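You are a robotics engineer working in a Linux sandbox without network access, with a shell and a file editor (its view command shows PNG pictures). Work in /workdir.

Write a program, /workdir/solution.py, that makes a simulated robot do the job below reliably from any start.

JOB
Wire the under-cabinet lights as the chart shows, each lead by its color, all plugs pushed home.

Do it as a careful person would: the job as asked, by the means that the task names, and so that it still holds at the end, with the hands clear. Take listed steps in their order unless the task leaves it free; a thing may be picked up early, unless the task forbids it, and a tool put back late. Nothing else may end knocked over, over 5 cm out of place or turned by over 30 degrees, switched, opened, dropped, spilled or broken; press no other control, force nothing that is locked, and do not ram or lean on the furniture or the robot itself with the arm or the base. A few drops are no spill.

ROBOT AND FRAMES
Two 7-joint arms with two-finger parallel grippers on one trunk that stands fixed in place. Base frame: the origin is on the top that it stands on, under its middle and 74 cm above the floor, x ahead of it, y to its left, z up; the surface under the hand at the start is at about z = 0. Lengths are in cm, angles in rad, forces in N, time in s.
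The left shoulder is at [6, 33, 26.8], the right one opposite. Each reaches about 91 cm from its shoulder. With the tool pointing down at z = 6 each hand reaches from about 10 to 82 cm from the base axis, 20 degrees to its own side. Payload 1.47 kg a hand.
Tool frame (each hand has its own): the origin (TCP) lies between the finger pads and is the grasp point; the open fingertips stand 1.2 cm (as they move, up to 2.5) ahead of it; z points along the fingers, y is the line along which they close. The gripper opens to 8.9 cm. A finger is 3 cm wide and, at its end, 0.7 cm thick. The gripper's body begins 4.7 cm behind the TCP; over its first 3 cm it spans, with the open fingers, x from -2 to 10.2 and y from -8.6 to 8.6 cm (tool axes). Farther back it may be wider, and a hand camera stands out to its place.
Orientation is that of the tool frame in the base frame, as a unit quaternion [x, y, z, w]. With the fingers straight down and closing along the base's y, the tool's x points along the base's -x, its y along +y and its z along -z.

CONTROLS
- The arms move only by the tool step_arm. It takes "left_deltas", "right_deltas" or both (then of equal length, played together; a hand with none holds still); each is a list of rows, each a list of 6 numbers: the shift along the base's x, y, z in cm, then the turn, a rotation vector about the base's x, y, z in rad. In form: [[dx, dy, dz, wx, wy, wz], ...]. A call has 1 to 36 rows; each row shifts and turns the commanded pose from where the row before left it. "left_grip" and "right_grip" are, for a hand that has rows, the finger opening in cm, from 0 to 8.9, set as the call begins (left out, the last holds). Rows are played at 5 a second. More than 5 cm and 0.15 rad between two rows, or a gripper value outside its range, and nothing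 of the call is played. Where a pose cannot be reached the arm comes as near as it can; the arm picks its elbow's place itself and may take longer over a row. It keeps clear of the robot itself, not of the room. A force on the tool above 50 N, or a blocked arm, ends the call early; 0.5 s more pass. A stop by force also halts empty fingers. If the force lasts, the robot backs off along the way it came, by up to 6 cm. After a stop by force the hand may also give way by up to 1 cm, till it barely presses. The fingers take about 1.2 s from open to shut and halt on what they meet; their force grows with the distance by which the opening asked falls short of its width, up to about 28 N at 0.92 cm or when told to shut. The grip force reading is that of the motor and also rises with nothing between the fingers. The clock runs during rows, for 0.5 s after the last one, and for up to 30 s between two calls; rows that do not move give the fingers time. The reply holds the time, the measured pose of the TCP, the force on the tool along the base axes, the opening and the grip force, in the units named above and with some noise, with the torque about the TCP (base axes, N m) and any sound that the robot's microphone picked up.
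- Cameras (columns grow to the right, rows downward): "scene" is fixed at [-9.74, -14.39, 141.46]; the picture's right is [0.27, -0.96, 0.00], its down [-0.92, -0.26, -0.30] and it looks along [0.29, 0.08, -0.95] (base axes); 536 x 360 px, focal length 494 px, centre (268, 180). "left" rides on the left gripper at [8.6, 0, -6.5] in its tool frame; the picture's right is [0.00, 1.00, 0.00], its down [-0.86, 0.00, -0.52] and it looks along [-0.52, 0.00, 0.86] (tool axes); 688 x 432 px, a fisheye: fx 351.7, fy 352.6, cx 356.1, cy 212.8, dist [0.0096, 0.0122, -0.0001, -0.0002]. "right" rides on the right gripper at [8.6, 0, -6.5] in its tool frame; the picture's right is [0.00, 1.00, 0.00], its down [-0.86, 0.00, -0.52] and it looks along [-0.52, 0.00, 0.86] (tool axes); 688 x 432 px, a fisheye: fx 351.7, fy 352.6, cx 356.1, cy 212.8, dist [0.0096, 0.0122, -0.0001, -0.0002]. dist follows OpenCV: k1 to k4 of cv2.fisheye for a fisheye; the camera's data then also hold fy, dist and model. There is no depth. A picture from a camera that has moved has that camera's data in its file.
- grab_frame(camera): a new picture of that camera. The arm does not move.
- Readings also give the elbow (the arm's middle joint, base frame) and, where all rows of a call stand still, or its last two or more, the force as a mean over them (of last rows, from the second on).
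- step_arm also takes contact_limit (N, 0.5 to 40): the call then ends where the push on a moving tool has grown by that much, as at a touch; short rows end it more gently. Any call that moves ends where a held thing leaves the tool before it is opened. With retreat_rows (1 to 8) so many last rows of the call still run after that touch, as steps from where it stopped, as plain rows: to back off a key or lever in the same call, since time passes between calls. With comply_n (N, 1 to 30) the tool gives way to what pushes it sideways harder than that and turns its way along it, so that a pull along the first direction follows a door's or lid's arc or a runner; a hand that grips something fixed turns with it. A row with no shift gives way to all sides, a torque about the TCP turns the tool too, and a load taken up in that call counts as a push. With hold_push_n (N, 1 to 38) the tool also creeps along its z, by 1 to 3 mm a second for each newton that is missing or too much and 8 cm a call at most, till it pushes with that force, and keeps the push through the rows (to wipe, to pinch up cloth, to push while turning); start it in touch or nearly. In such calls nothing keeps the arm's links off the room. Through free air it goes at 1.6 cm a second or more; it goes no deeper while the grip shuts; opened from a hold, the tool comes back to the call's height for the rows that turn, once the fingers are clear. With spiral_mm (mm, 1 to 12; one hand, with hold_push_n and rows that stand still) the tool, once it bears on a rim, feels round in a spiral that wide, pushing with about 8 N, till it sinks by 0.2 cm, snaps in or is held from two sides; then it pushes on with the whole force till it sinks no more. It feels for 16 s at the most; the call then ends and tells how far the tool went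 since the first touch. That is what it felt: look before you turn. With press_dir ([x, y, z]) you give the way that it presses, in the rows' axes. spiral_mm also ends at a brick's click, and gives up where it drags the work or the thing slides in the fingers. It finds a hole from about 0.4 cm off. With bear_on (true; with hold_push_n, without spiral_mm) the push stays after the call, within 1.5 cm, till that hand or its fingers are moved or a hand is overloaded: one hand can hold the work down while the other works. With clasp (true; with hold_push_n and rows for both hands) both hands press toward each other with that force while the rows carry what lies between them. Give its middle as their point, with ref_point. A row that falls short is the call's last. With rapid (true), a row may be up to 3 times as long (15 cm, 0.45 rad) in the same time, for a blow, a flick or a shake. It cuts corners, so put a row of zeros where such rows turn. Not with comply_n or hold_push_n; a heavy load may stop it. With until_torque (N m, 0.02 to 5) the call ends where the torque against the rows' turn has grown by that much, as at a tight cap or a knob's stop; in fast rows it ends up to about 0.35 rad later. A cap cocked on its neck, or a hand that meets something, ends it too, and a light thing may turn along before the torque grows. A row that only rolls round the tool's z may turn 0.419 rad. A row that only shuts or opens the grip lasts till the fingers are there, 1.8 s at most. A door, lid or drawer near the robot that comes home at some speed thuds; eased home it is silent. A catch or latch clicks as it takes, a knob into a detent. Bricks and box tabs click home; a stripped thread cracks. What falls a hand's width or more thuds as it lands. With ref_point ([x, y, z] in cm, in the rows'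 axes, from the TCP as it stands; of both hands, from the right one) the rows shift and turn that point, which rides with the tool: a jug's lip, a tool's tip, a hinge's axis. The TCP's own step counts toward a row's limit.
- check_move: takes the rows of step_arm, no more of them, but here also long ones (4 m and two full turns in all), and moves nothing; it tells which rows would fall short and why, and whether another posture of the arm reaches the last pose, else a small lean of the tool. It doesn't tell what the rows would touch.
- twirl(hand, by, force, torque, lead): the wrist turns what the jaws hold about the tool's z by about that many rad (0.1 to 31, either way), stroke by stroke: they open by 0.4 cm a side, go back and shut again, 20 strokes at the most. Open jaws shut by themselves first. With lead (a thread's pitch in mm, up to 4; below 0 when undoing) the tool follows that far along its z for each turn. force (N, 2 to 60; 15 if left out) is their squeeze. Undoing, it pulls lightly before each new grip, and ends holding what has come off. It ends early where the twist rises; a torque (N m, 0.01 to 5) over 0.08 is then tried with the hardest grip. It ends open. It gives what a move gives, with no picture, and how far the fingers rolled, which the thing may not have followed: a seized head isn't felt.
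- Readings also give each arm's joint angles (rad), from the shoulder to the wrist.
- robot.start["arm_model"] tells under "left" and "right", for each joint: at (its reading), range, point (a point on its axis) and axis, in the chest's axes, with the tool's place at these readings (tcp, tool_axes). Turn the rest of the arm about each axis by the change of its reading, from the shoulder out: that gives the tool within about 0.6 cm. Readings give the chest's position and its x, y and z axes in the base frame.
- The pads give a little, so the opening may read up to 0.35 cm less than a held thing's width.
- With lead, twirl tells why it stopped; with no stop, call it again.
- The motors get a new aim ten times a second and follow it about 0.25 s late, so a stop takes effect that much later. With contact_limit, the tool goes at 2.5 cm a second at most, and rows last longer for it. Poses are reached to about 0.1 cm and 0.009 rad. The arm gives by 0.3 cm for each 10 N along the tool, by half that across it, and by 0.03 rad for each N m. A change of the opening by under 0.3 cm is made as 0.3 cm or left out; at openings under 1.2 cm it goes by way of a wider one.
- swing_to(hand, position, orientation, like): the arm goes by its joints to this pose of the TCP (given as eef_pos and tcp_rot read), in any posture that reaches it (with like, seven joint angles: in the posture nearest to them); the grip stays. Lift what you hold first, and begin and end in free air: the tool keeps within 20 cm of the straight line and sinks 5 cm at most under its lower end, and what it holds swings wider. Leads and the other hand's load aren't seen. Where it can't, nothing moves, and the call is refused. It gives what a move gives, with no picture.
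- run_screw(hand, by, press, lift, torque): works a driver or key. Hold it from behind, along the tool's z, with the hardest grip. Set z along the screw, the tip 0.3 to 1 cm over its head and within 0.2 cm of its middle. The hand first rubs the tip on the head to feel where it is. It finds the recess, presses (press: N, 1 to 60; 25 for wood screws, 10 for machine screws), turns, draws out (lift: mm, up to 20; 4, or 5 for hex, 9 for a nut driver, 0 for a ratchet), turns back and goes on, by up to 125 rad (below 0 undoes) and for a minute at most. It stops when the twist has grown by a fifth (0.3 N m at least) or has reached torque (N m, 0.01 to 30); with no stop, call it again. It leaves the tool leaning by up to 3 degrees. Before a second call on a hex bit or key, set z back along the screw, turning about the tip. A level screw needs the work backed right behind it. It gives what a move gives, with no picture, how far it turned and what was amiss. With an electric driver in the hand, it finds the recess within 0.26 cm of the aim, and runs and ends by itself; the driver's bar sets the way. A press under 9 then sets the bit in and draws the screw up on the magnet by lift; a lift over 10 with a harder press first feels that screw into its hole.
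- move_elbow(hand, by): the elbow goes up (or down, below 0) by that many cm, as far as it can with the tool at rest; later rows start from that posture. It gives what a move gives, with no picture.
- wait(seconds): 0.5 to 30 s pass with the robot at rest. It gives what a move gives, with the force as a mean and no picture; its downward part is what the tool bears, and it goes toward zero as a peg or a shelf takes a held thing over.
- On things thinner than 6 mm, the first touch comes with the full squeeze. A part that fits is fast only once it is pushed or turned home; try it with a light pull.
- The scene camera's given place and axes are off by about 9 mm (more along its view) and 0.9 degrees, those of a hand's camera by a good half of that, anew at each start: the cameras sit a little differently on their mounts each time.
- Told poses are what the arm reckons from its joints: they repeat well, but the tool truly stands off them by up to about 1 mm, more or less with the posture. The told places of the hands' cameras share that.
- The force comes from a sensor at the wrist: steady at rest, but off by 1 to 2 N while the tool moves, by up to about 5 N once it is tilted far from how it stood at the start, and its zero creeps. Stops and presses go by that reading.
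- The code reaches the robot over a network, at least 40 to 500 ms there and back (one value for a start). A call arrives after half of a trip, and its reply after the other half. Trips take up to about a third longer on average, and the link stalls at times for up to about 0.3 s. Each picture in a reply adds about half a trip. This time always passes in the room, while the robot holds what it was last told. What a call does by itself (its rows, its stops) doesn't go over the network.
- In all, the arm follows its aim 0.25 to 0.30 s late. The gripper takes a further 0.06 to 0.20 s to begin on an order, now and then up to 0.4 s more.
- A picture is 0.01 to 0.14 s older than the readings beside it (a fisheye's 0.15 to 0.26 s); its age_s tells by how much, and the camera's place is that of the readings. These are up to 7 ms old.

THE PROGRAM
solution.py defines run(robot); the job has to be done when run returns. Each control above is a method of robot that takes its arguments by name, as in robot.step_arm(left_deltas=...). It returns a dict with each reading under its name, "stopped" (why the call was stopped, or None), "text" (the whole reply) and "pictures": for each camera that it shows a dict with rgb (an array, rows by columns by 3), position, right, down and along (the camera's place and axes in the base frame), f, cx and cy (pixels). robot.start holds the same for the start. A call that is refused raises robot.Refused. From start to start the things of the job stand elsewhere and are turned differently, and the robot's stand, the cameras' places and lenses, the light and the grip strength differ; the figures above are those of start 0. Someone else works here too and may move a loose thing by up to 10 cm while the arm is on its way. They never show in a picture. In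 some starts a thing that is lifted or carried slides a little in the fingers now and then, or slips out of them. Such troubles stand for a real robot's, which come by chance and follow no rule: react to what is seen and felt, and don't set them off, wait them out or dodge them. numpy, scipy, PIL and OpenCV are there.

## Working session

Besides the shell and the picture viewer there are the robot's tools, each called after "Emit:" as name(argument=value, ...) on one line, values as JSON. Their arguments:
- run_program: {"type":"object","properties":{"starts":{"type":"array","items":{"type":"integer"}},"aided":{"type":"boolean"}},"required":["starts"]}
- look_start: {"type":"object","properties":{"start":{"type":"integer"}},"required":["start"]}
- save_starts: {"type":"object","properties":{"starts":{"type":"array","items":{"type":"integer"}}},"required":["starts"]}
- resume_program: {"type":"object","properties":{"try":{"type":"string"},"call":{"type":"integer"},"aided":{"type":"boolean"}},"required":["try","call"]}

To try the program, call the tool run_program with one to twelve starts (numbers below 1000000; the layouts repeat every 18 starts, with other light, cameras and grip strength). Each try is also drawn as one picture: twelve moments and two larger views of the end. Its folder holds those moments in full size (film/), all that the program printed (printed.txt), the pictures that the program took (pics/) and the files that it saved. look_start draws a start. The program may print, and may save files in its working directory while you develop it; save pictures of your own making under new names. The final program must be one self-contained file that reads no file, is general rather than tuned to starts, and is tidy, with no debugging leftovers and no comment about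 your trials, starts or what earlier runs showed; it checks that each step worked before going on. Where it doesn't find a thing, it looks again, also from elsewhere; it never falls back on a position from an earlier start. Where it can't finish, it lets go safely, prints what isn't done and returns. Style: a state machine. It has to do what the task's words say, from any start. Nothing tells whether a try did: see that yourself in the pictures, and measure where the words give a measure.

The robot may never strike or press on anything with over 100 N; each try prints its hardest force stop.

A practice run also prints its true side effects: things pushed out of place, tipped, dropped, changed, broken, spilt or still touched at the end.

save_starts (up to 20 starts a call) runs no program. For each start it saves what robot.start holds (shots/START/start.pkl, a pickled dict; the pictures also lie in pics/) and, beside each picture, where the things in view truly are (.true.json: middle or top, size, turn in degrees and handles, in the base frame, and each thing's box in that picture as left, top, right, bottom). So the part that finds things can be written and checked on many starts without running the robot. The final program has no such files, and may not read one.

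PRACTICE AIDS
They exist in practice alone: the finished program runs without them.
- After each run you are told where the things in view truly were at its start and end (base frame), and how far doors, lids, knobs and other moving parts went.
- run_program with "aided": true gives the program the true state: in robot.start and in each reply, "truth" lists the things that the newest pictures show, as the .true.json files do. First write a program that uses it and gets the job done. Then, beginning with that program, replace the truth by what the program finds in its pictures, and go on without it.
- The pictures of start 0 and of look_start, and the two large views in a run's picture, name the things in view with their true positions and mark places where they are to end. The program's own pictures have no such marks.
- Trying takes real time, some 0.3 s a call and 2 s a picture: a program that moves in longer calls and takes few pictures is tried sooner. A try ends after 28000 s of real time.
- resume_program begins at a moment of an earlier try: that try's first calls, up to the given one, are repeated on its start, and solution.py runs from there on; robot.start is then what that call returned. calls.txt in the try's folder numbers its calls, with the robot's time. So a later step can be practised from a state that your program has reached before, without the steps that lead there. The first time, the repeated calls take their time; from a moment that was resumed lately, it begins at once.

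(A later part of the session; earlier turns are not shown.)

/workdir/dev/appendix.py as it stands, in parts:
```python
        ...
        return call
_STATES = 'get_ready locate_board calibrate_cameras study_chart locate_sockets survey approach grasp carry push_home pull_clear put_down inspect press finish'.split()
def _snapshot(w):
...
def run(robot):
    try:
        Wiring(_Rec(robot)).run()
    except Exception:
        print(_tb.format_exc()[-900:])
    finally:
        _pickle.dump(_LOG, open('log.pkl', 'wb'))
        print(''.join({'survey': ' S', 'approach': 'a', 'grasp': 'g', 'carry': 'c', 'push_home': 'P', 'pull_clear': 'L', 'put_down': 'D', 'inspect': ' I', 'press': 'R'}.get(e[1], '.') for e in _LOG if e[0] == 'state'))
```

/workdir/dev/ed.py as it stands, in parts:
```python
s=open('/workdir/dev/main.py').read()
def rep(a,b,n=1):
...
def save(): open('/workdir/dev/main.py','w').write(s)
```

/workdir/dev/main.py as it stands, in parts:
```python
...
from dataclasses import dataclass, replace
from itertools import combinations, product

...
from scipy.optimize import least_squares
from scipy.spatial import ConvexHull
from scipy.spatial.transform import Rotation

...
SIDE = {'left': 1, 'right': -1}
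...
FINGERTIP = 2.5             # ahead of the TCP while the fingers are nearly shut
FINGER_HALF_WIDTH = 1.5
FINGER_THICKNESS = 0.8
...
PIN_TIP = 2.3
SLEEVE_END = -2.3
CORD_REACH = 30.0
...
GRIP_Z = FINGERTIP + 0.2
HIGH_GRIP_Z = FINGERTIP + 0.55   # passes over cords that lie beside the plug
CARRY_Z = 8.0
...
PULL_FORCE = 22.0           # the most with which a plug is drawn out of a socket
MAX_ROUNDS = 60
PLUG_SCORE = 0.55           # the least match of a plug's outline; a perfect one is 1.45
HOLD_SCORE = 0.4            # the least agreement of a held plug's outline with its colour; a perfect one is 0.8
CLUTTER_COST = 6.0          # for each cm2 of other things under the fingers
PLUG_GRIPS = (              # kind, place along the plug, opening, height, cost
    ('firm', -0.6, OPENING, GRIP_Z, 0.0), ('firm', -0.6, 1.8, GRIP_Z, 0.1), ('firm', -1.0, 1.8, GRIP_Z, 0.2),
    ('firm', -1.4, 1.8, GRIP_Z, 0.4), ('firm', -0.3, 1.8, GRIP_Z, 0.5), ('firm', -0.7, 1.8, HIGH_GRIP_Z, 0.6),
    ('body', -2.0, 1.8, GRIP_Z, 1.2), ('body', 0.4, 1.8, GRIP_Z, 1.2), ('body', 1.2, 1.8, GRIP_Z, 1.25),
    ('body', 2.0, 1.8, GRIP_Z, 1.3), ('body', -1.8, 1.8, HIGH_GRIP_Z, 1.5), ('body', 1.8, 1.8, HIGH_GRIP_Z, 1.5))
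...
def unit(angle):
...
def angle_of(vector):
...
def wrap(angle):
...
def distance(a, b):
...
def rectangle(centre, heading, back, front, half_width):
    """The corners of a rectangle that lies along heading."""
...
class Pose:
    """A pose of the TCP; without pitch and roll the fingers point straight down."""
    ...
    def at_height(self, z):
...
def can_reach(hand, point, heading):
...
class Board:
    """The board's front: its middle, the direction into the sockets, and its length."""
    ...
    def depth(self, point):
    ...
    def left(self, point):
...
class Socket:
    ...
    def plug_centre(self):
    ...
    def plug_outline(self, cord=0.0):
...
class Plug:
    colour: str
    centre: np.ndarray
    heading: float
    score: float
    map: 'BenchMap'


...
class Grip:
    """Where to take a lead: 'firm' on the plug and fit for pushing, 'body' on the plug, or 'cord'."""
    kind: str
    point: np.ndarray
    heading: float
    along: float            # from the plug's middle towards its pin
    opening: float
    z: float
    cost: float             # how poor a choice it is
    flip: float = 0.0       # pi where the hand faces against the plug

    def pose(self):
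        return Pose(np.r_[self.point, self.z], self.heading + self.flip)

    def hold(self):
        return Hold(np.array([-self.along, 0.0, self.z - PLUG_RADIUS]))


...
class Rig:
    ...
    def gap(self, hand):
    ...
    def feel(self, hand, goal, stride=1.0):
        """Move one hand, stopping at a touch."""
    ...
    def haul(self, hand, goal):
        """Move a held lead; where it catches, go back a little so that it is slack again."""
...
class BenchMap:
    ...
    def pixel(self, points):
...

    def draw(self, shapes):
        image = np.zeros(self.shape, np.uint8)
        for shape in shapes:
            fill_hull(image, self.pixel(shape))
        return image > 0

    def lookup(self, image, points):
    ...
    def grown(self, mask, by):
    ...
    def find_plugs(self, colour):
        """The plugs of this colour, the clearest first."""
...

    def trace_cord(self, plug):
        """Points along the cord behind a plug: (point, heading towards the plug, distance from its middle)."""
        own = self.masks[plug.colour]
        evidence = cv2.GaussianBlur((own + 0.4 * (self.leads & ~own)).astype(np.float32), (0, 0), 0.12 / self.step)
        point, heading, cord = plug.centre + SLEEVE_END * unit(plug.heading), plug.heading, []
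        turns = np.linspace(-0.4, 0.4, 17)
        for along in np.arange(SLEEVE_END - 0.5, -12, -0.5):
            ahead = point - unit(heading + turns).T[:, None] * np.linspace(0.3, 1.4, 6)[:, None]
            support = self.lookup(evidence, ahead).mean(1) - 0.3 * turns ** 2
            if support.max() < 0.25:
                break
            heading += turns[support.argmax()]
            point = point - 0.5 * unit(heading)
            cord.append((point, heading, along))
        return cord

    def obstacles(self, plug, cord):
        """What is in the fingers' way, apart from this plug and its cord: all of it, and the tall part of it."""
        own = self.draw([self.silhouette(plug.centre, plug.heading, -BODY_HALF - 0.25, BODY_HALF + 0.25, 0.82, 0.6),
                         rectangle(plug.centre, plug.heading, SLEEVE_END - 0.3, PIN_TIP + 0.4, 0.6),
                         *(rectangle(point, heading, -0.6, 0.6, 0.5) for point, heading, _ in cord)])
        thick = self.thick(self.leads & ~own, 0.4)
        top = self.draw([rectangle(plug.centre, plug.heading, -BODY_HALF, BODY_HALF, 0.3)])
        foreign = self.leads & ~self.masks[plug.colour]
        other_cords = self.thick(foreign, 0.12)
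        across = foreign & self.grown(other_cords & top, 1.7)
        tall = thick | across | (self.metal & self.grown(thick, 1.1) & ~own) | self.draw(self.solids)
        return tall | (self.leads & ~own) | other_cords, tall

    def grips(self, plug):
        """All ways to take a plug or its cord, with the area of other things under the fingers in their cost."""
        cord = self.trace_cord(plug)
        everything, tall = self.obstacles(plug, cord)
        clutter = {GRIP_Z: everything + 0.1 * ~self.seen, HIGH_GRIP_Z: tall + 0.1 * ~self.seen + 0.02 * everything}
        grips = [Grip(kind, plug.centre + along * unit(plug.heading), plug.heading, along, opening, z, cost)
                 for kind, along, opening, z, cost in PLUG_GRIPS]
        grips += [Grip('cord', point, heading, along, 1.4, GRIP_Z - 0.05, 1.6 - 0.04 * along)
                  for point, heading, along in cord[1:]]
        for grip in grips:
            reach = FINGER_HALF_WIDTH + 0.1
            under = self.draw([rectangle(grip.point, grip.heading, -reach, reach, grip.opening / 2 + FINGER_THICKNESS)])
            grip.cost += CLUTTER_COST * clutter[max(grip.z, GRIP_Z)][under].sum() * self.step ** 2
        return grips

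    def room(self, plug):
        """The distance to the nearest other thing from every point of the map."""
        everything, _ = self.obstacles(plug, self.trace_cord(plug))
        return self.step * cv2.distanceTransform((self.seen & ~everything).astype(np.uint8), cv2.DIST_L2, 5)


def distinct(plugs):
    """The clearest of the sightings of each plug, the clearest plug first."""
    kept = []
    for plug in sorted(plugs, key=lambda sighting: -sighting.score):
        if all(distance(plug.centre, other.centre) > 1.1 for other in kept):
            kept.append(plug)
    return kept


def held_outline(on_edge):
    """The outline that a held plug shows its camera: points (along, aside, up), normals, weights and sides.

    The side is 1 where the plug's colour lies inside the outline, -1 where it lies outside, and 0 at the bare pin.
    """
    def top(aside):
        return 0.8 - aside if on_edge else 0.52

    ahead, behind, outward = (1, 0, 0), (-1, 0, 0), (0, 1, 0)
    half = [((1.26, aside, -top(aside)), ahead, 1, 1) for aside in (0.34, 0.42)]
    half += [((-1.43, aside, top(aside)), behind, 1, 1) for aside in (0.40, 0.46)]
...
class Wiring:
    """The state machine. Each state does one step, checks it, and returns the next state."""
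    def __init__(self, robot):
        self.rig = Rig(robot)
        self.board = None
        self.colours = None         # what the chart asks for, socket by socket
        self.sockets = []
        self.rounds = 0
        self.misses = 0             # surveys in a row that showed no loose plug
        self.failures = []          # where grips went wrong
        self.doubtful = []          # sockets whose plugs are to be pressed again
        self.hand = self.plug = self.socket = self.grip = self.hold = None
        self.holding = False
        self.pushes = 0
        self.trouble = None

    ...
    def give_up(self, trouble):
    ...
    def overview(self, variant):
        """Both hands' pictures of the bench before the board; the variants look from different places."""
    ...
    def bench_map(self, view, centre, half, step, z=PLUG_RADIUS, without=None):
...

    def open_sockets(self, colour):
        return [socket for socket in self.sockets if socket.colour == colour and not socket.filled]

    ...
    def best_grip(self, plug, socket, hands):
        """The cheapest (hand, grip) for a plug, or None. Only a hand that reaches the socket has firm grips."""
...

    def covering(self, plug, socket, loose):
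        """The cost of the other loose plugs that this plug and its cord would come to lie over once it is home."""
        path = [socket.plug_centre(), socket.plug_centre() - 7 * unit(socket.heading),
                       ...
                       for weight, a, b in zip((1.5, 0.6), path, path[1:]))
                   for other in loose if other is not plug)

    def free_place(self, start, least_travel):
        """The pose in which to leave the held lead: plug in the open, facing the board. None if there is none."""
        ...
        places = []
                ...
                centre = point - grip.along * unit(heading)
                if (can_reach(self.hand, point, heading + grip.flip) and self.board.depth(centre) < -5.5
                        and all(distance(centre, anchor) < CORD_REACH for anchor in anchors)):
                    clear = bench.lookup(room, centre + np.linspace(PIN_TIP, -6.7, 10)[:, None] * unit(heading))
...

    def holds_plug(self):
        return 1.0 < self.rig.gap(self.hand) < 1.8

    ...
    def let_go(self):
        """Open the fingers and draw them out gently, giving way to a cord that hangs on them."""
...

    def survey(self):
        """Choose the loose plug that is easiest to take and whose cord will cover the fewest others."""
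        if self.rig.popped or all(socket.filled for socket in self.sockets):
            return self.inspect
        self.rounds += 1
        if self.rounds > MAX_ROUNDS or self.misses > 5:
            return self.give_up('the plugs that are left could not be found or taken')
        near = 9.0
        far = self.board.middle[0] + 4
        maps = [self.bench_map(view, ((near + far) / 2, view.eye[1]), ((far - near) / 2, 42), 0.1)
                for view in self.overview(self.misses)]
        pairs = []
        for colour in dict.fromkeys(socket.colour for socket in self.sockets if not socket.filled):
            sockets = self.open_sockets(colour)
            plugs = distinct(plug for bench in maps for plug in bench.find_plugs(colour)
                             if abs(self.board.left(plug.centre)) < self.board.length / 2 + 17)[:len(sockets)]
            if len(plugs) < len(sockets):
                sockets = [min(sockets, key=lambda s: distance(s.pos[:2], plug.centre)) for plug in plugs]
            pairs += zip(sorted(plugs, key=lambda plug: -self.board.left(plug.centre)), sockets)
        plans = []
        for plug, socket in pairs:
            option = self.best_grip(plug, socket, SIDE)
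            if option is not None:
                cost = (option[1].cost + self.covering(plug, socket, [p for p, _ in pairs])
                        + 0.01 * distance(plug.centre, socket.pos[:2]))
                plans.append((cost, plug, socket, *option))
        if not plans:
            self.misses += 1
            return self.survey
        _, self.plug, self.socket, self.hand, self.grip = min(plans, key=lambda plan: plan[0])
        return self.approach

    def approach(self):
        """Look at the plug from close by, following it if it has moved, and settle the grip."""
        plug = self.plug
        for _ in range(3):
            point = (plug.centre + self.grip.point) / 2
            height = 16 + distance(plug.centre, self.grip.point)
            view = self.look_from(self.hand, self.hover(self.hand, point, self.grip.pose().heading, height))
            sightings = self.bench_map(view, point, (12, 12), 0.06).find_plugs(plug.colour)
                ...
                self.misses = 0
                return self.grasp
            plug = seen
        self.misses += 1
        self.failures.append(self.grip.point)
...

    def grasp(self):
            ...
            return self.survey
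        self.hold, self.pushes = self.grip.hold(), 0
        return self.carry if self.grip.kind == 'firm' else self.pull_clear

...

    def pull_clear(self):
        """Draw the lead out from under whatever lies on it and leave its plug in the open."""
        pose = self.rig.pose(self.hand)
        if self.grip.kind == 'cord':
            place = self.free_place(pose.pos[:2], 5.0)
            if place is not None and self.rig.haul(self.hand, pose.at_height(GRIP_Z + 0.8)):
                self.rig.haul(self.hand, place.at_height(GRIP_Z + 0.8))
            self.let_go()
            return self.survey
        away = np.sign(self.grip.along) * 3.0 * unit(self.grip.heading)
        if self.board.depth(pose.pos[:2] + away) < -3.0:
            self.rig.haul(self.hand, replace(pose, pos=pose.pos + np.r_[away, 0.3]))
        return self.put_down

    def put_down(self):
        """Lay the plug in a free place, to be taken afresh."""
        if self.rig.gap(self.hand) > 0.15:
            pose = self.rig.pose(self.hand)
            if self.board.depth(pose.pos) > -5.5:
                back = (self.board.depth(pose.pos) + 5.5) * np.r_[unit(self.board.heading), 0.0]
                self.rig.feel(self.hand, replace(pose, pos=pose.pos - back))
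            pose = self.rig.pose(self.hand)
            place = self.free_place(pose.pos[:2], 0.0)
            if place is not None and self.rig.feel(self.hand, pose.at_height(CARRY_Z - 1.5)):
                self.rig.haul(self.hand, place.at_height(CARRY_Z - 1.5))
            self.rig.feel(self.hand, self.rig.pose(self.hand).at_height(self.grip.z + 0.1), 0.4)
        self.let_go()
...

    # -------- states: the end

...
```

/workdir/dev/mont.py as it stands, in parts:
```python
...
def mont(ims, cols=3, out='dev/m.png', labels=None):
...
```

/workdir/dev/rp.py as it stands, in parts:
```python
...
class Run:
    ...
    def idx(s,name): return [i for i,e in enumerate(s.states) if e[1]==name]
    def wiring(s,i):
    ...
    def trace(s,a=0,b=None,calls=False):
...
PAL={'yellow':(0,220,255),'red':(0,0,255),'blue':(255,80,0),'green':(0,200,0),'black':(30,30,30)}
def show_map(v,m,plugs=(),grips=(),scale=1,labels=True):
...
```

View /workdir/dev/m.png

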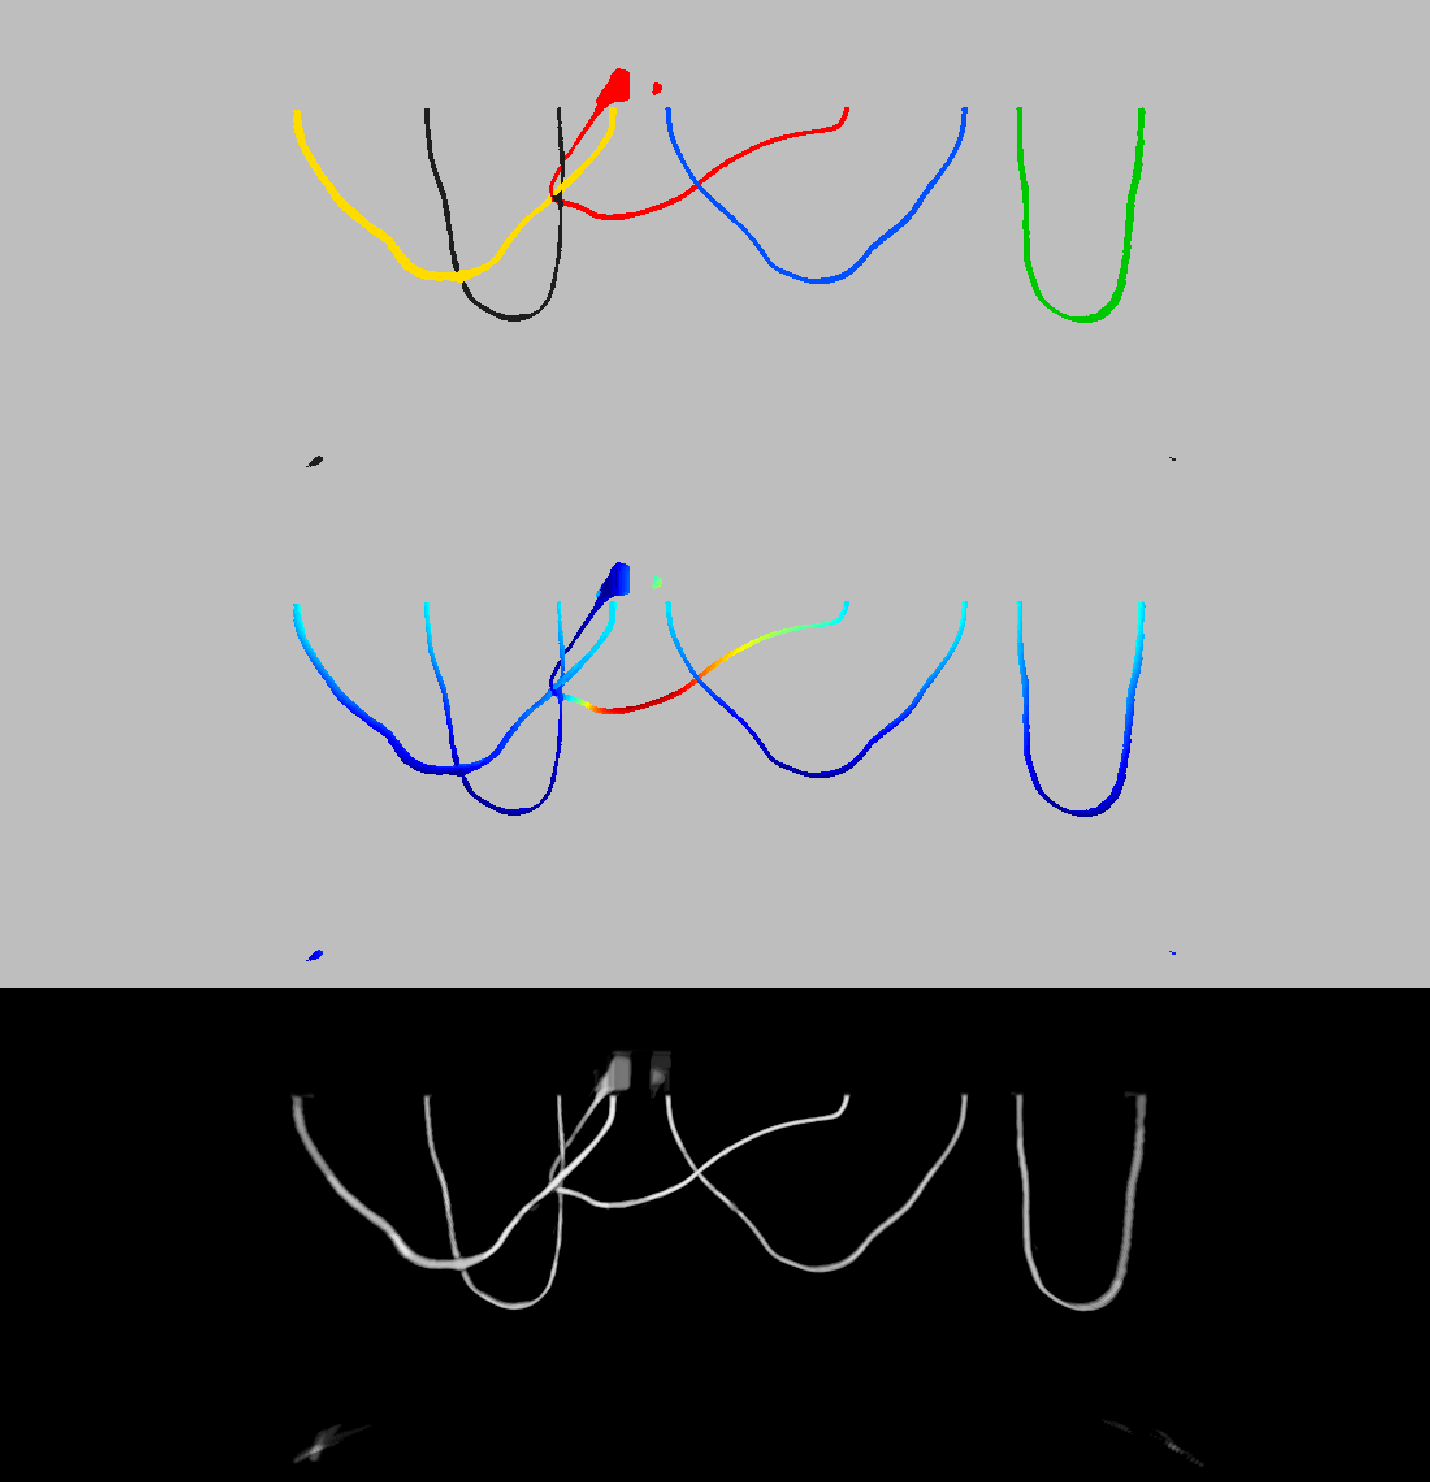

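```bash
cd /workdir && cat dev/ed.py && cp dev/main.py dev/main_v021.py && python - <<'E'
import sys; sys.path.insert(0,'dev')
p='dev/main.py'; s=open(p).read()
def rep(a,b):
    global s
    assert s.count(a)==1,(s.count(a),a)
    s=s.replace(a,b)
def between(a,b,new):
    global s
    assert s.count(a)==1,(s.count(a),a)
    i=s.index(a); j=s.index(b,i)
    s=s[:i]+new+s[j:]
rep("from scipy.spatial import ConvexHull\n","from scipy.sparse.csgraph import dijkstra\nfrom scipy.spatial import ConvexHull, KDTree, distance_matrix\n")
rep("PLUG_GRIPS = (              #","POOR_GRIP = 3.0             # the cost from which a plug is rather drawn out by its cord\nPLUG_GRIPS = (              #")
rep("    map: 'BenchMap'\n","    map: object             # the BenchMap or CordMap that shows it\n")
rep("    flip: float = 0.0       # pi where the hand faces against the plug\n",
    "    slack: float = CORD_REACH   # how far it may be taken from the lead's other end\n    flip: float = 0.0       # pi where the hand faces against the plug\n")
rep('''    def draw(self, shapes):
''','''    def raised(self, image, z):
        """An image of this plane as it would lie on the plane at height z."""
        scale = (self.eye[2] - self.z) / (self.eye[2] - z)
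        matrix = np.c_[scale * np.eye(2), (1 - scale) * self.pixel(self.eye)]
        return cv2.warpAffine(image, matrix, self.shape[::-1], flags=cv2.INTER_LINEAR | cv2.WARP_INVERSE_MAP)

    def draw(self, shapes):
''')
between("    def trace_cord(self, plug):","        own = self.masks[plug.colour]",'''    def trace_cord(self, plug):
        """Points along the cord behind a plug, each with its heading towards the plug."""
''')
rep("        for along in np.arange(SLEEVE_END - 0.5, -12, -0.5):\n","        for _ in range(19):\n")
rep("cord.append((point, heading, along))","cord.append((point, heading))")
rep("    def obstacles(self, plug, cord):","    def obstacles(self, plug):")
rep("for point, heading, _ in cord)])","for point, heading in self.trace_cord(plug))])")
between("    def grips(self, plug):","def distinct(plugs):",'''    def grips(self, plug):
        """All ways to take a plug, with the area of other things under the fingers in their cost."""
        everything, tall = self.obstacles(plug)
        clutter = {GRIP_Z: everything + 0.1 * ~self.seen, HIGH_GRIP_Z: tall + 0.1 * ~self.seen + 0.02 * everything}
        for kind, along, opening, z, cost in PLUG_GRIPS:
            point, reach = plug.centre + along * unit(plug.heading), FINGER_HALF_WIDTH + 0.1
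            under = self.draw([rectangle(point, plug.heading, -reach, reach, opening / 2 + FINGER_THICKNESS)])
            cost += CLUTTER_COST * clutter[z][under].sum() * self.step ** 2
            yield Grip(kind, point, plug.heading, along, opening, z, cost)

    def room(self, plug):
        """A function that tells how far points are from the nearest other thing."""
        everything, _ = self.obstacles(plug)
        room = self.step * cv2.distanceTransform((self.seen & ~everything).astype(np.uint8), cv2.DIST_L2, 5)
        return lambda points: self.lookup(room, points)


class CordMap:
    """The leads in space: the points of each colour on which several bench maps of the same ground agree."""

    def __init__(self, maps):
        heights = np.arange(0.2, 11, 0.2)
        self.step, self.points = maps[0].step, {}
        for colour in maps[0].masks:
            votes = [bench.masks[colour] - 2.0 * (bench.bench & ~bench.grown(bench.masks[colour], 0.1))
                     for bench in maps]
            votes = [cv2.GaussianBlur(vote.astype(np.float32), (0, 0), 1.0) for vote in votes]
            volume = np.array([sum(bench.raised(vote, z) for bench, vote in zip(maps, votes)) for z in heights])
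            found = volume.max(0) > 2.0
            self.points[colour] = np.c_[maps[0].origin + self.step * np.argwhere(found),
                                        heights[volume[:, found].argmax(0)]]

    def course(self, colour, start):
        """Points on the lead that passes nearest to start, and how far along the lead each lies from there."""
        points = self.points[colour][::3]
        if len(points) == 0:
            return np.array([[*start, 0.0]]), np.zeros(1)
        gaps = distance_matrix(points, points)
        lengths = dijkstra(gaps * (gaps < 1.5), indices=np.linalg.norm(points[:, :2] - start, axis=1).argmin())
        return points[np.isfinite(lengths)], lengths[np.isfinite(lengths)]

    def far_end(self, colour, start):
        points, lengths = self.course(colour, start)
        return points[lengths.argmax(), :2]

    def others(self, colour):
        return np.concatenate([points for other, points in self.points.items() if other != colour])

    def grips(self, plug):
        """All ways to take the cord of a plug, with the area of other things under the fingers in their cost."""
        points, lengths = self.course(plug.colour, plug.centre)
        own, others, opening = self.points[plug.colour], self.others(plug.colour), 1.8
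        for spot, length in zip(points[::3], lengths[::3]):
            slack = lengths.max() - length
            if length > 4.0 and slack > 10.0:
                near = np.linalg.norm(points - spot, axis=1) < FINGER_HALF_WIDTH
                middle = points[near].mean(0)
                way = (lengths[near].mean() - lengths[near]) @ points[near]
                heading, z = angle_of(way), max(middle[2] - 1.2 + FINGERTIP, GRIP_Z - 0.05)
                ahead, aside = np.abs(np.array([unit(heading), unit(heading + np.pi / 2)])
                                      @ (np.r_[own, others] - middle)[:, :2].T)
                under = (ahead < FINGER_HALF_WIDTH + 0.2) & (aside < opening / 2 + FINGER_THICKNESS + 0.2)
                under &= np.r_[own, others][:, 2] > z - FINGERTIP - 1.0
                under[:len(own)] &= aside[:len(own)] > opening / 2 - 0.2
                cost = (2.0 + 0.05 * length + abs(way[2]) / (np.linalg.norm(way) + 1e-9)
                        + CLUTTER_COST * under.sum() * self.step ** 2)
                yield Grip('cord', middle[:2], heading, -length, opening, z, cost, slack)

    def room(self, plug):
        """A function that tells how far points are from the nearest other lead."""
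        tree = KDTree(self.others(plug.colour)[:, :2])
        return lambda points: tree.query(points)[0]


''')
rep("        self.misses = 0             # surveys in a row that showed no loose plug\n",
    "        self.misses = 0             # surveys in a row that led to no grip\n        self.loose = []             # the loose plugs last seen, each with its socket\n")
between("    def free_place(self, start, least_travel):","    def holds_plug(self):",'''    def choose(self, pairs):
        """Settle on the plug that is easiest to take and whose cord will cover the fewest others; whether any is."""
        plans = []
        for plug, socket in pairs:
            option = self.best_grip(plug, socket, SIDE)
            if option is not None:
                cost = option[1].cost + 0.01 * distance(plug.centre, socket.pos[:2])
                plans.append((cost + self.covering(plug, socket), plug, socket, *option))
        if plans:
            _, self.plug, self.socket, self.hand, self.grip = min(plans, key=lambda plan: plan[0])
        return bool(plans)

    def free_place(self, start):
        """The pose in which to leave the held lead: plug in the open, facing the board. None if there is none."""
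        grip, room = self.grip, self.plug.map.room(self.plug)
        anchors = [socket.pos[:2] for socket in self.sockets if socket.colour == self.plug.colour and socket.filled]
        ideal = self.socket.pos[:2] - 10 * unit(self.board.heading)
        takers = [hand for hand in SIDE if can_reach(hand, self.socket.plug_centre(), self.socket.heading)]
        places = []
        for travel, course in product(np.arange(0, 15 - min(grip.along, 0), 1.5), np.arange(24) * np.pi / 12):
            point = start + travel * unit(course)
            headings, doubt = self.board.heading + np.array([0.0, 0.8, -0.8, 1.6, -1.6]), 0.0
            if grip.kind == 'cord':     # the plug trails behind the fingers once it is drawn far enough
                headings = [course + np.pi]
                doubt = abs(wrap(course + np.pi - grip.heading)) + 0.4 * max(-grip.along - travel, 0)
            for heading in headings:
                centre = point - grip.along * unit(heading)
                if (can_reach(self.hand, point, heading + grip.flip)
                        and max(self.board.depth(centre), self.board.depth(point) - 2) < -5.5
                        and all(distance(point, anchor) < grip.slack for anchor in anchors)):
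                    clear = room(centre + np.linspace(PIN_TIP, -6.7, 10)[:, None] * unit(heading))
                    merit = (min(clear[:6].min(), 3.0) + min(clear.min(), 0.7) - 0.04 * distance(centre, ideal)
                             - 0.03 * travel - doubt - 0.4 * abs(wrap(heading - self.board.heading))
                             - 0.5 * sum(distance(point, spot) < 2.0 for spot in self.failures)
                             + 2.0 * any(can_reach(hand, centre - 2 * unit(heading), heading) for hand in takers))
                    places.append((merit, Pose(np.r_[point, GRIP_Z], heading + grip.flip)))
        return max(places, key=lambda place: place[0], default=(0, None))[1]

''')
rep("    def covering(self, plug, socket, loose):","    def covering(self, plug, socket):")
rep("                   for other in loose if other is not plug)","                   for other, its_socket in self.loose if its_socket is not socket)")
between("    def survey(self):","    def approach(self):",'''    def survey(self):
        """Find the loose plugs and choose the next one."""
        if self.rig.popped or all(socket.filled for socket in self.sockets):
            return self.inspect
        self.rounds += 1
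        if self.rounds > MAX_ROUNDS or self.misses > MAX_MISSES:
            return self.give_up('the plugs that are left could not be found or taken')
        maps = [self.wide_map(view, view.eye[1], 42) for view in self.overview(self.misses)]
        self.misses += 1
        self.loose = []
        for colour in dict.fromkeys(socket.colour for socket in self.sockets if not socket.filled):
            sockets = self.open_sockets(colour)
            plugs = distinct(plug for bench in maps for plug in bench.find_plugs(colour)
                             if abs(self.board.left(plug.centre)) < self.board.length / 2 + 17)[:len(sockets)]
            if len(plugs) < len(sockets):
                sockets = [min(sockets, key=lambda s: distance(s.pos[:2], plug.centre)) for plug in plugs]
            self.loose += zip(sorted(plugs, key=lambda plug: -self.board.left(plug.centre)), sockets)
        if self.choose(self.loose) and self.grip.cost < POOR_GRIP:
            return self.approach
        return self.survey if self.misses < 2 else self.map_cords

    def map_cords(self):
        """With the plugs hidden or hemmed in, see whether one is better drawn out by its cord."""
        cords = CordMap([self.wide_map(view, self.board.middle[1], self.board.length / 2 + 17)
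                         for variant in (1, 2, 3) for view in self.overview(variant)])
        seen = {socket: plug.centre for plug, socket in self.loose}
        ends = []
        for socket, mate in permutations(self.sockets, 2):
            if socket.colour == mate.colour and not socket.filled:
                end = seen[socket] if socket in seen else cords.far_end(socket.colour, seen.get(mate, mate.pos[:2]))
                ends.append((Plug(socket.colour, end, socket.heading, 0.0, cords), socket))
        if not self.choose(self.loose + ends):
            return self.survey
        if self.grip.kind != 'cord':
            return self.approach
        self.reach(self.hand, self.grip.pose().at_height(CARRY_Z + 7))
        return self.grasp

''')
rep("from itertools import combinations, product","from itertools import combinations, permutations, product")
rep("MAX_ROUNDS = 60\n","MAX_ROUNDS = 60\nMAX_MISSES = 11\n")
rep('''                self.misses = 0
                return self.grasp
            plug = seen
        self.misses += 1
''','''                return self.grasp
            plug = seen
''')
rep("        self.hold, self.pushes = self.grip.hold(), 0\n","        self.hold, self.pushes, self.misses = self.grip.hold(), 0, 0\n")
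rep('''    def open_sockets(self, colour):''','''    def wide_map(self, view, y, half_width):
        """The map of the bench from the arms' feet to the board."""
        near, far = 9.0, self.board.middle[0] + 4
        return self.bench_map(view, ((near + far) / 2, y), ((far - near) / 2, half_width), 0.1)

    def open_sockets(self, colour):''')
between("    def pull_clear(self):","    # -------- states: the end",'''    def pull_clear(self):
        """Draw the plug lengthwise from under whatever lies on it."""
        pose = self.rig.pose(self.hand)
        away = np.sign(self.grip.along) * 3.0 * unit(self.grip.heading)
        if self.board.depth(pose.pos[:2] + away) < -3.0:
            self.rig.haul(self.hand, replace(pose, pos=pose.pos + np.r_[away, 0.3]))
        return self.put_down

    def put_down(self):
        """Lay the plug in a free place, to be taken afresh."""
        if self.rig.gap(self.hand) > 0.15:
            pose = self.rig.pose(self.hand)
            if self.board.depth(pose.pos) > -5.5:
                back = (self.board.depth(pose.pos) + 5.5) * np.r_[unit(self.board.heading), 0.0]
                self.rig.feel(self.hand, replace(pose, pos=pose.pos - back))
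            pose = self.rig.pose(self.hand)
            place, height = self.free_place(pose.pos[:2]), max(pose.pos[2], CARRY_Z - 1.5)
            if place is None:
                self.failures.append(self.grip.point)
            elif not all(self.rig.haul(self.hand, goal.at_height(height)) for goal in (pose, place)):
                self.failures += [self.grip.point, place.pos[:2]]
            self.rig.feel(self.hand, self.rig.pose(self.hand).at_height(min(self.grip.z, HIGH_GRIP_Z) + 0.1), 0.4)
        self.let_go()
        return self.survey

''')
open(p,'w').write(s)
E
sed -i "s/locate_sockets survey approach/locate_sockets survey map_cords approach/; s/'approach': 'a',/'map_cords': 'M', 'approach': 'a',/" dev/appendix.py
cat > dev/cm.py <<'E'
"cord map offline: cm.py run state...  (states whose views make the map; first gives the wiring)"
import sys; sys.path.insert(0,'dev')
from rp import *
def show_cords(w,cords,grip=None,place=None,k=11):
    y0=w.board.middle[1]; im=np.full((40*k,110*k,3),200,np.uint8)
    P=lambda p:np.round(np.stack([(y0+55-p[...,1])*k,(47-p[...,0])*k],-1)).astype(np.int32)
    for c,pts in cords.points.items():
        for p in pts[np.argsort(pts[:,2])]: cv2.circle(im,tuple(map(int,P(p))),1,tuple(int(x*(1-.06*p[2])+255*.06*p[2]*.6) for x in PAL[c]),-1)
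    for s in w.sockets:
        cv2.polylines(im,[P(s.plug_outline())],True,PAL[s.colour],2 if s.filled else 1)
    if grip is not None:
        for sd in (1,-1): cv2.polylines(im,[P(rectangle(grip.point+sd*(grip.opening/2+.4)*unit(grip.heading+np.pi/2),grip.heading,-1.5,1.5,.4))],True,(255,0,255),1)
    if place is not None:
        cv2.arrowedLine(im,tuple(map(int,P(grip.point))),tuple(map(int,P(place.pos))),(255,0,255),1,tipLength=.05)
        c=place.pos[:2]-grip.along*unit(place.heading-grip.flip); cv2.polylines(im,[P(rectangle(c,place.heading,-1.3,1.3,.6))],True,(255,0,255),2)
    return im
if __name__=='__main__':
    r=Run(sys.argv[1]); st=list(map(int,sys.argv[2:])); w=r.wiring(st[0])
    views=[v for i in st for v in r.views(i)]
    w.rig.popped=False; w.misses=1; w.failures=[]
    w.overview=lambda k:views[:2]
    print(w.survey().__name__,w.grip)
    it=iter([views[0:2],views[2:4],views[4:6]]); w.overview=lambda k:next(it); w.reach=lambda *a:None
    t=time.time(); print(w.map_cords().__name__,w.hand,w.plug.colour,w.grip,time.time()-t)
    if w.grip.kind=='cord':
        t=time.time(); place=w.free_place(w.grip.point-3*unit(w.grip.heading)); print(place,time.time()-t)
        cv2.imwrite('dev/m.png',show_cords(w,w.plug.map,w.grip,place))
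E
python dev/cm.py 021_start228 52 54 56
```

```text
s=open('/workdir/dev/main.py').read()
def rep(a,b,n=1):
    global s
    assert s.count(a)==n,(s.count(a),a)
    s=s.replace(a,b)
def between(a,b,new):
    global s
    i=s.index(a); j=s.index(b,i)
    s=s[:i]+new+s[j:]
def save(): open('/workdir/dev/main.py','w').write(s)
map_cords Grip(kind='body', point=array([38.77, 11.06]), heading=np.float64(5.729586531581287), along=-1.8, opening=1.8, z=3.05, cost=np.float64(33.7304787904272), slack=30.0, flip=0.0)
grasp right red Grip(kind='cord', point=array([30.68,  7.96]), heading=1.8432159927102418, along=np.float64(-20.560559256176766), opening=1.8, z=np.float64(9.860000000000003), cost=np.float64(3.09700608448584), slack=np.float64(18.894283970752987), flip=0.0) 2.3662068843841553
Pose(pos=array([ 38.86, -22.46,   2.7 ]), heading=np.float64(8.115781021773632), pitch=0.0, roll=0.0) 0.01647782325744629
```

View /workdir/dev/m.png

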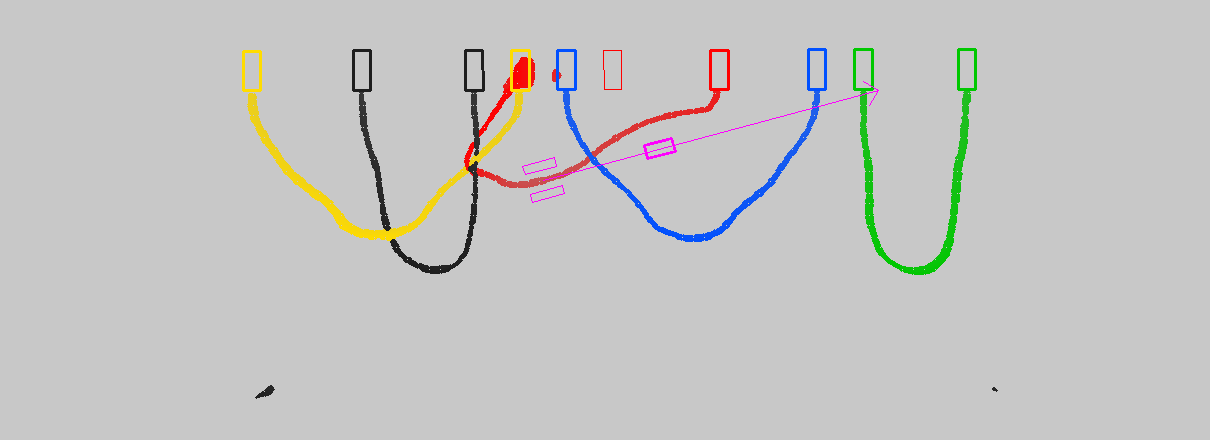

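```bash
cd /workdir && cat dev/mkexp.py dev/exp3.py && python - <<'E'
import sys; sys.path.insert(0,'dev')
import ed
from ed import *
rep('''                doubt = abs(wrap(course + np.pi - grip.heading)) + 0.4 * max(-grip.along - travel, 0)
''','''                doubt = (abs(wrap(course + np.pi - grip.heading)) + 0.4 * max(-grip.along - travel, 0)
                         + max(2.0 - room(point), 0) + 2.0 * max(self.board.depth(point) + 9.0, 0))
''')
rep('''                if (can_reach(self.hand, point, heading + grip.flip)
                        and max(self.board.depth(centre), self.board.depth(point) - 2) < -5.5
''','''                if (can_reach(self.hand, point, heading + grip.flip) and self.board.depth(centre) < -5.5
''')
save()
E
python dev/cm.py 021_start228 52 54 56; grep -n "" runs/021_start228/calls.txt | sed -n 228,236p
```

```text
"mkexp.py run state body.py : solution.py = main + the Wiring as it was after that state + experiment"
import sys; sys.path.insert(0,'dev')
from rp import *
r=Run(sys.argv[1]); i=int(sys.argv[2]); w=r.wiring(i)
A=lambda a:f'np.array({np.asarray(a).tolist()})'
g=w.grip
src=f'''
np.set_printoptions(precision=2, suppress=True, linewidth=200)
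def restore(robot):
    w=Wiring(robot); w.rig.mounts={{'left':{A(r.mounts['left'])},'right':{A(r.mounts['right'])}}}
    w.board=Board({A(w.board.middle)},{w.board.heading},{w.board.length})
    w.sockets=[{','.join(f"Socket({A(s.pos)},{s.heading},{s.colour!r},{s.filled})" for s in w.sockets)}]
    w.hand={w.hand!r}; w.socket=w.sockets[{w.sockets.index(w.socket)}]; w.holding={w.holding}
    w.grip=Grip({g.kind!r},{A(g.point)},{g.heading},{g.along},{g.opening},{g.z},0,{g.flip}); w.hold=w.grip.hold()
    w.plug=Plug({w.plug.colour!r},{A(w.plug.centre)},{w.plug.heading},1,None)
    return w
'''
open('solution.py','w').write(open('dev/main.py').read()+src+open(sys.argv[3]).read())
print('resume at call',r.states[i][3],w.hand,w.plug.colour,w.socket.pos)
def run(robot):
    w=restore(robot); rig=w.rig; h=w.hand
    call=rig.call
    def loud(control,**kw):
        call(control,**kw); q=rig.reply
        print(q['time_s'],q[h+'_eef_pos'],round(np.degrees(rig.pose(h).pitch)),q[h+'_finger_gap'],q[h+'_contact_force'],q.get('heard') or '',(q['stopped'] or '')[:50])
    rig.call=loud
    w.hold=find_hold(rig.look(h),w.plug.colour,w.grip.hold())
    print(w.push_home().__name__)
    print(w.press().__name__)
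    # pull it 0.4 out, let go, and press again
    w.close_on(w.grip.pose()); rig.move({h:rig.pose(h).advanced(-.9)},None,.2); w.let_go()
    print([t['centre'] for t in rig.reply.get('truth',[]) if t['name']=='red plug'])
    print(w.press().__name__)
map_cords Grip(kind='body', point=array([38.77, 11.06]), heading=np.float64(5.729586531581287), along=-1.8, opening=1.8, z=3.05, cost=np.float64(33.7304787904272), slack=30.0, flip=0.0)
grasp right red Grip(kind='cord', point=array([30.68,  7.96]), heading=1.8432159927102418, along=np.float64(-20.560559256176766), opening=1.8, z=np.float64(9.860000000000003), cost=np.float64(3.09700608448584), slack=np.float64(18.894283970752987), flip=0.0) 2.3292882442474365
Pose(pos=array([ 26.82, -12.32,   2.7 ]), heading=np.float64(7.592182246175334), pitch=0.0, roll=0.0) 0.03186511993408203
228:228 614.0 s step_arm
229:229 616.4 s step_arm
230:230 619.0 s step_arm
231:231 621.8 s step_arm
232:232 626.0 s step_arm
233:233 626.5 s grab_frame
234:234 627.2 s grab_frame
235:235 632.2 s step_arm
236:236 632.7 s grab_frame
```

```bash
cd /workdir && cat > dev/mkres.py <<'E'
"mkres.py run state [extra.py]: solution.py that goes on with survey after that state, with the recorder"
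import sys; sys.path.insert(0,'dev')
from rp import *
r=Run(sys.argv[1]); i=int(sys.argv[2]); w=r.wiring(i)
A=lambda a:f'np.array({np.asarray(a).tolist()})'
src=f'''
def _ready(w):
    w.rig.mounts={{'left':{A(r.mounts['left'])},'right':{A(r.mounts['right'])}}}
    w.board=Board({A(w.board.middle)},{w.board.heading},{w.board.length})
    w.sockets=[{','.join(f"Socket({A(s.pos)},{s.heading},{s.colour!r},{s.filled},{s.filled})" for s in w.sockets)}]
    return w.survey
Wiring.get_ready=_ready
'''
open('solution.py','w').write(open('dev/main.py').read()+open('dev/appendix.py').read()+src+(open(sys.argv[3]).read() if len(sys.argv)>3 else ''))
print('resume at call',r.states[i][3])
E
python dev/mkres.py 021_start228 49
```

```text
resume at call 231
```

Emit:
resume_program(try="021_start228", call=231, aided=true)

```text
start 228: the program ran to its end; ended at 756 s after 52 calls; force stops 0; side effects: none; picture: runs/022_start228/film.png
truly, at the start (base frame, cm): yellow lead middle [23.8, 35.8, 0.3]; yellow plug middle [35.0, 32.4, 0.6], turned -122.0 degrees; yellow plug middle [31.9, 27.3, 0.6], turned -122.0 degrees; black lead middle [20.2, 7.3, 0.6]; black plug middle [28.4, 15.9, 0.6], turned -57.0 degrees; black plug middle [31.4, 10.6, 0.7], turned -59.0 degrees; red lead middle [26.3, 5.9, 0.4]; red plug middle [37.8, 3.6, 0.6], turned -115.0 degrees; red plug middle [35.3, -1.8, 0.6], turned -116.0 degrees; blue lead middle [18.7, -6.7, 0.3]; blue plug middle [30.5, -6.0, 0.6], turned -101.0 degrees; blue plug middle [29.3, -11.9, 0.6], turned -101.0 degrees; green lead middle [25.7, -25.0, 0.3]; green plug middle [37.2, -22.7, 0.6], turned -94.0 degrees; green plug middle [36.9, -28.7, 0.6], turned -94.0 degrees; wiring chart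 middle [70.9, 2.0, 13.3], turned -90.0 degrees
truly, at the end (base frame, cm): yellow lead middle [31.6, 22.6, 1.8]; yellow plug middle [41.1, 34.5, 3.2], turned -90.0 degrees; yellow plug middle [41.1, 10.1, 3.3], turned -91.0 degrees; black lead middle [30.9, 15.9, 1.6]; black plug middle [41.1, 24.4, 3.2], turned -87.0 degrees; black plug middle [41.1, 14.2, 3.2], turned -88.0 degrees; red lead middle [30.5, -3.5, 3.4]; red plug middle [41.1, 1.7, 3.2], turned -90.0 degrees; red plug middle [41.0, -8.1, 3.2], turned -88.0 degrees; blue lead middle [31.2, -5.5, 1.6]; blue plug middle [41.1, 5.9, 3.2], turned -90.0 degrees; blue plug middle [41.1, -16.9, 3.2], turned -90.0 degrees; green lead middle [29.9, -25.7, 1.7]; green plug middle [41.1, -21.1, 3.2], turned -90.0 degrees; green plug middle [41.1, -30.5, 3.3], turned -90.0 degrees; bumper holder middle [17.0, 87.2, 0.8], turned 0.0 degrees
All 10 plugs are home.
 S SMgLD SagcP S I.
```

```bash
cd /workdir && python - <<'E'
import sys; sys.path.insert(0,'dev')
from rp import *
r=Run('022_start228')
r.trace(0,None,True)
ims=[];lab=[]
for i in r.idx('survey')+r.idx('inspect'):
    if not r.views(i): continue
    w=r.wiring(i); v=r.views(i)[1]; m=w.bench_map(v,(30,2),(15,24),0.08)
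    ims.append(show_map(v,m,m.find_plugs('red'),[],1,False)[0]); lab.append(i)
mont(ims,2,labels=lab)
for n in r.frames: print(n,[(t['centre'],t['yaw']) for t in r.calls[n][4].get('truth') or [] if t['name']=='red plug'])
E
```

```text
0 survey [0-3] survey 
      1 626.0 [32.36, 19.33, 23.08] gap 4.53 F [-0.3, 0.1, -0.2]  
1 survey [3-6] map_cords 
      4 630.3 [27.29, 27.27, 25.84] gap 4.53 F [0.0, 0.1, -0.2]  
2 map_cords [6-16] grasp 
      7 633.8 [27.4, -22.7, 25.87] gap 4.53 F [0.3, 0.2, 0.7]  
      10 638.1 [35.43, -9.67, 20.12] gap 4.53 F [0.7, 0.7, 0.7]  
      13 642.5 [25.37, -12.71, 31.53] gap 4.53 F [0.5, 0.4, 0.4]  
      16 651.0 [30.7, 8.13, 15.07] gap 4.53 F [0.2, 0.6, 0.9]  
3 grasp [16-20] pull_clear 
      17 653.6 [30.7, 8.13, 15.07] gap 1.83 F [0.2, 0.6, 0.9]  
      18 655.6 [30.61, 8.06, 13.77] gap 1.83 F [0.2, 0.3, 1.2]  
      19 659.0 [30.66, 8.12, 9.91] gap 1.83 F [0.4, 0.4, 0.9]  
      20 661.4 [30.65, 8.08, 9.93] gap 0.28 F [0.2, 0.5, 0.6]  
4 pull_clear [20-21] put_down 
      21 664.0 [31.49, 5.2, 10.24] gap 0.28 F [-0.1, 0.7, 1.0]  
5 put_down [21-28] survey 
      22 665.7 [31.49, 5.2, 10.24] gap 0.28 F [-0.2, 0.8, 0.8]  
      23 674.4 [26.7, -12.26, 10.25] gap 0.28 F [0.5, 1.3, 0.6]  
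      24 679.4 [26.71, -12.24, 3.22] gap 0.28 F [0.2, 0.7, 1.2]  
      25 681.8 [26.71, -12.23, 3.22] gap 1.8 F [0.1, 0.9, 1.1]  
      26 684.3 [26.72, -12.22, 5.7] gap 1.8 F [0.4, 1.0, 0.8]  
      27 686.7 [26.71, -12.22, 5.69] gap 4.5 F [0.3, 1.1, 0.7]  
      28 690.2 [26.76, -12.23, 10.98] gap 4.5 F [0.2, 1.1, 1.1]  
6 survey [28-31] approach right red [32.2  -5.61] h0.61 sc1.22 ->y1.7 firm -0.6 z2.70 c0.04
      29 694.2 [32.31, -14.74, 23.05] gap 4.5 F [0.8, 0.3, 1.1]  
7 approach [31-33] grasp right red [32.2  -5.61] h0.61 sc1.22 ->y1.7 firm -0.6 z2.70 c0.04
      32 700.1 [29.33, -7.7, 10.08] gap 4.5 F [0.2, 0.5, 1.0]  
8 grasp [33-38] carry 
      34 703.6 [29.33, -7.7, 10.07] gap 2.2 F [0.1, 0.5, 1.0]  
      35 707.0 [31.91, -5.73, 6.58] gap 2.2 F [0.2, 0.3, 1.1]  
      36 708.7 [31.91, -5.74, 6.46] gap 2.2 F [0.0, 0.4, 0.9]  
      37 712.1 [31.93, -5.7, 2.64] gap 2.2 F [0.4, 0.4, 1.0]  
      38 714.6 [31.92, -5.68, 2.64] gap 1.24 F [0.6, 0.3, 1.0]  
9 carry [38-41] push_home 
      39 718.1 [31.95, -5.65, 8.0] gap 1.24 F [0.1, 0.6, 0.7]  
      40 723.0 [36.54, 1.58, 7.96] gap 1.24 F [0.4, 0.5, 0.7]  
10 push_home [41-48] survey 
      42 726.4 [36.98, 1.66, 5.29] gap 1.24 F [0.1, 0.4, 0.9]  
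      43 728.6 [39.0, 1.68, 5.23] gap 1.24 F [0.4, 0.2, 0.7]  
      44 734.8 [40.57, 1.73, 5.19] gap 1.24 F [-0.1, 0.6, 0.3] stopped in row 26 (right hand): the force on the tool change snap
      45 737.2 [40.57, 1.73, 5.19] gap 2.45 F [0.0, 0.5, 0.9]  
      46 739.8 [40.49, 1.76, 7.67] gap 2.45 F [0.0, 0.4, 0.9]  
      47 742.2 [40.49, 1.75, 7.65] gap 4.53 F [0.0, 0.4, 0.8]  
      48 745.0 [40.51, 1.7, 11.07] gap 4.53 F [0.4, 0.7, 0.7]  
11 survey [48-48] inspect 
12 inspect [48-51] finish 
      49 749.5 [35.45, -9.67, 20.22] gap 4.53 F [0.6, 0.6, 0.9]  
13 finish [51-52] None 
      52 755.8 [29.98, -56.08, 25.9] gap 4.53 F [0.1, 0.6, 0.7]  
2 [([40.5, 9.9, 0.6], -125.0), ([41.0, -7.9, 3.2], -92.0)]
3 [([40.5, 9.9, 0.6], -125.0), ([41.0, -7.9, 3.2], -92.0)]
5 [([40.5, 9.9, 0.6], -125.0), ([41.0, -7.9, 3.2], -92.0)]
6 [([40.5, 9.9, 0.6], -125.0), ([41.0, -7.9, 3.2], -92.0)]
8 [([40.5, 9.9, 0.6], -125.0), ([41.0, -7.9, 3.2], -92.0)]
9 [([40.5, 9.9, 0.6], -125.0), ([41.0, -7.9, 3.2], -92.0)]
11 [([40.5, 9.9, 0.6], -125.0), ([41.0, -7.9, 3.2], -92.0)]
12 [([40.5, 9.9, 0.6], -125.0), ([41.0, -7.9, 3.2], -92.0)]
14 [([40.5, 9.9, 0.6], -125.0), ([41.0, -7.9, 3.2], -92.0)]
15 [([40.5, 9.9, 0.6], -125.0), ([41.0, -7.9, 3.2], -92.0)]
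30 [([32.4, -5.4, 0.7], -55.0), ([41.0, -8.1, 3.3], -87.0)]
31 [([32.4, -5.4, 0.7], -55.0), ([41.0, -8.1, 3.3], -87.0)]
33 [([32.4, -5.4, 0.7], -55.0), ([41.0, -8.1, 3.3], -87.0)]
41 [([37.2, 1.6, 6.0], -90.0), ([41.0, -8.1, 3.2], -87.0)]
50 [([41.1, 1.7, 3.2], -90.0), ([41.0, -8.1, 3.2], -88.0)]
51 [([41.1, 1.7, 3.2], -90.0), ([41.0, -8.1, 3.2], -88.0)]
```

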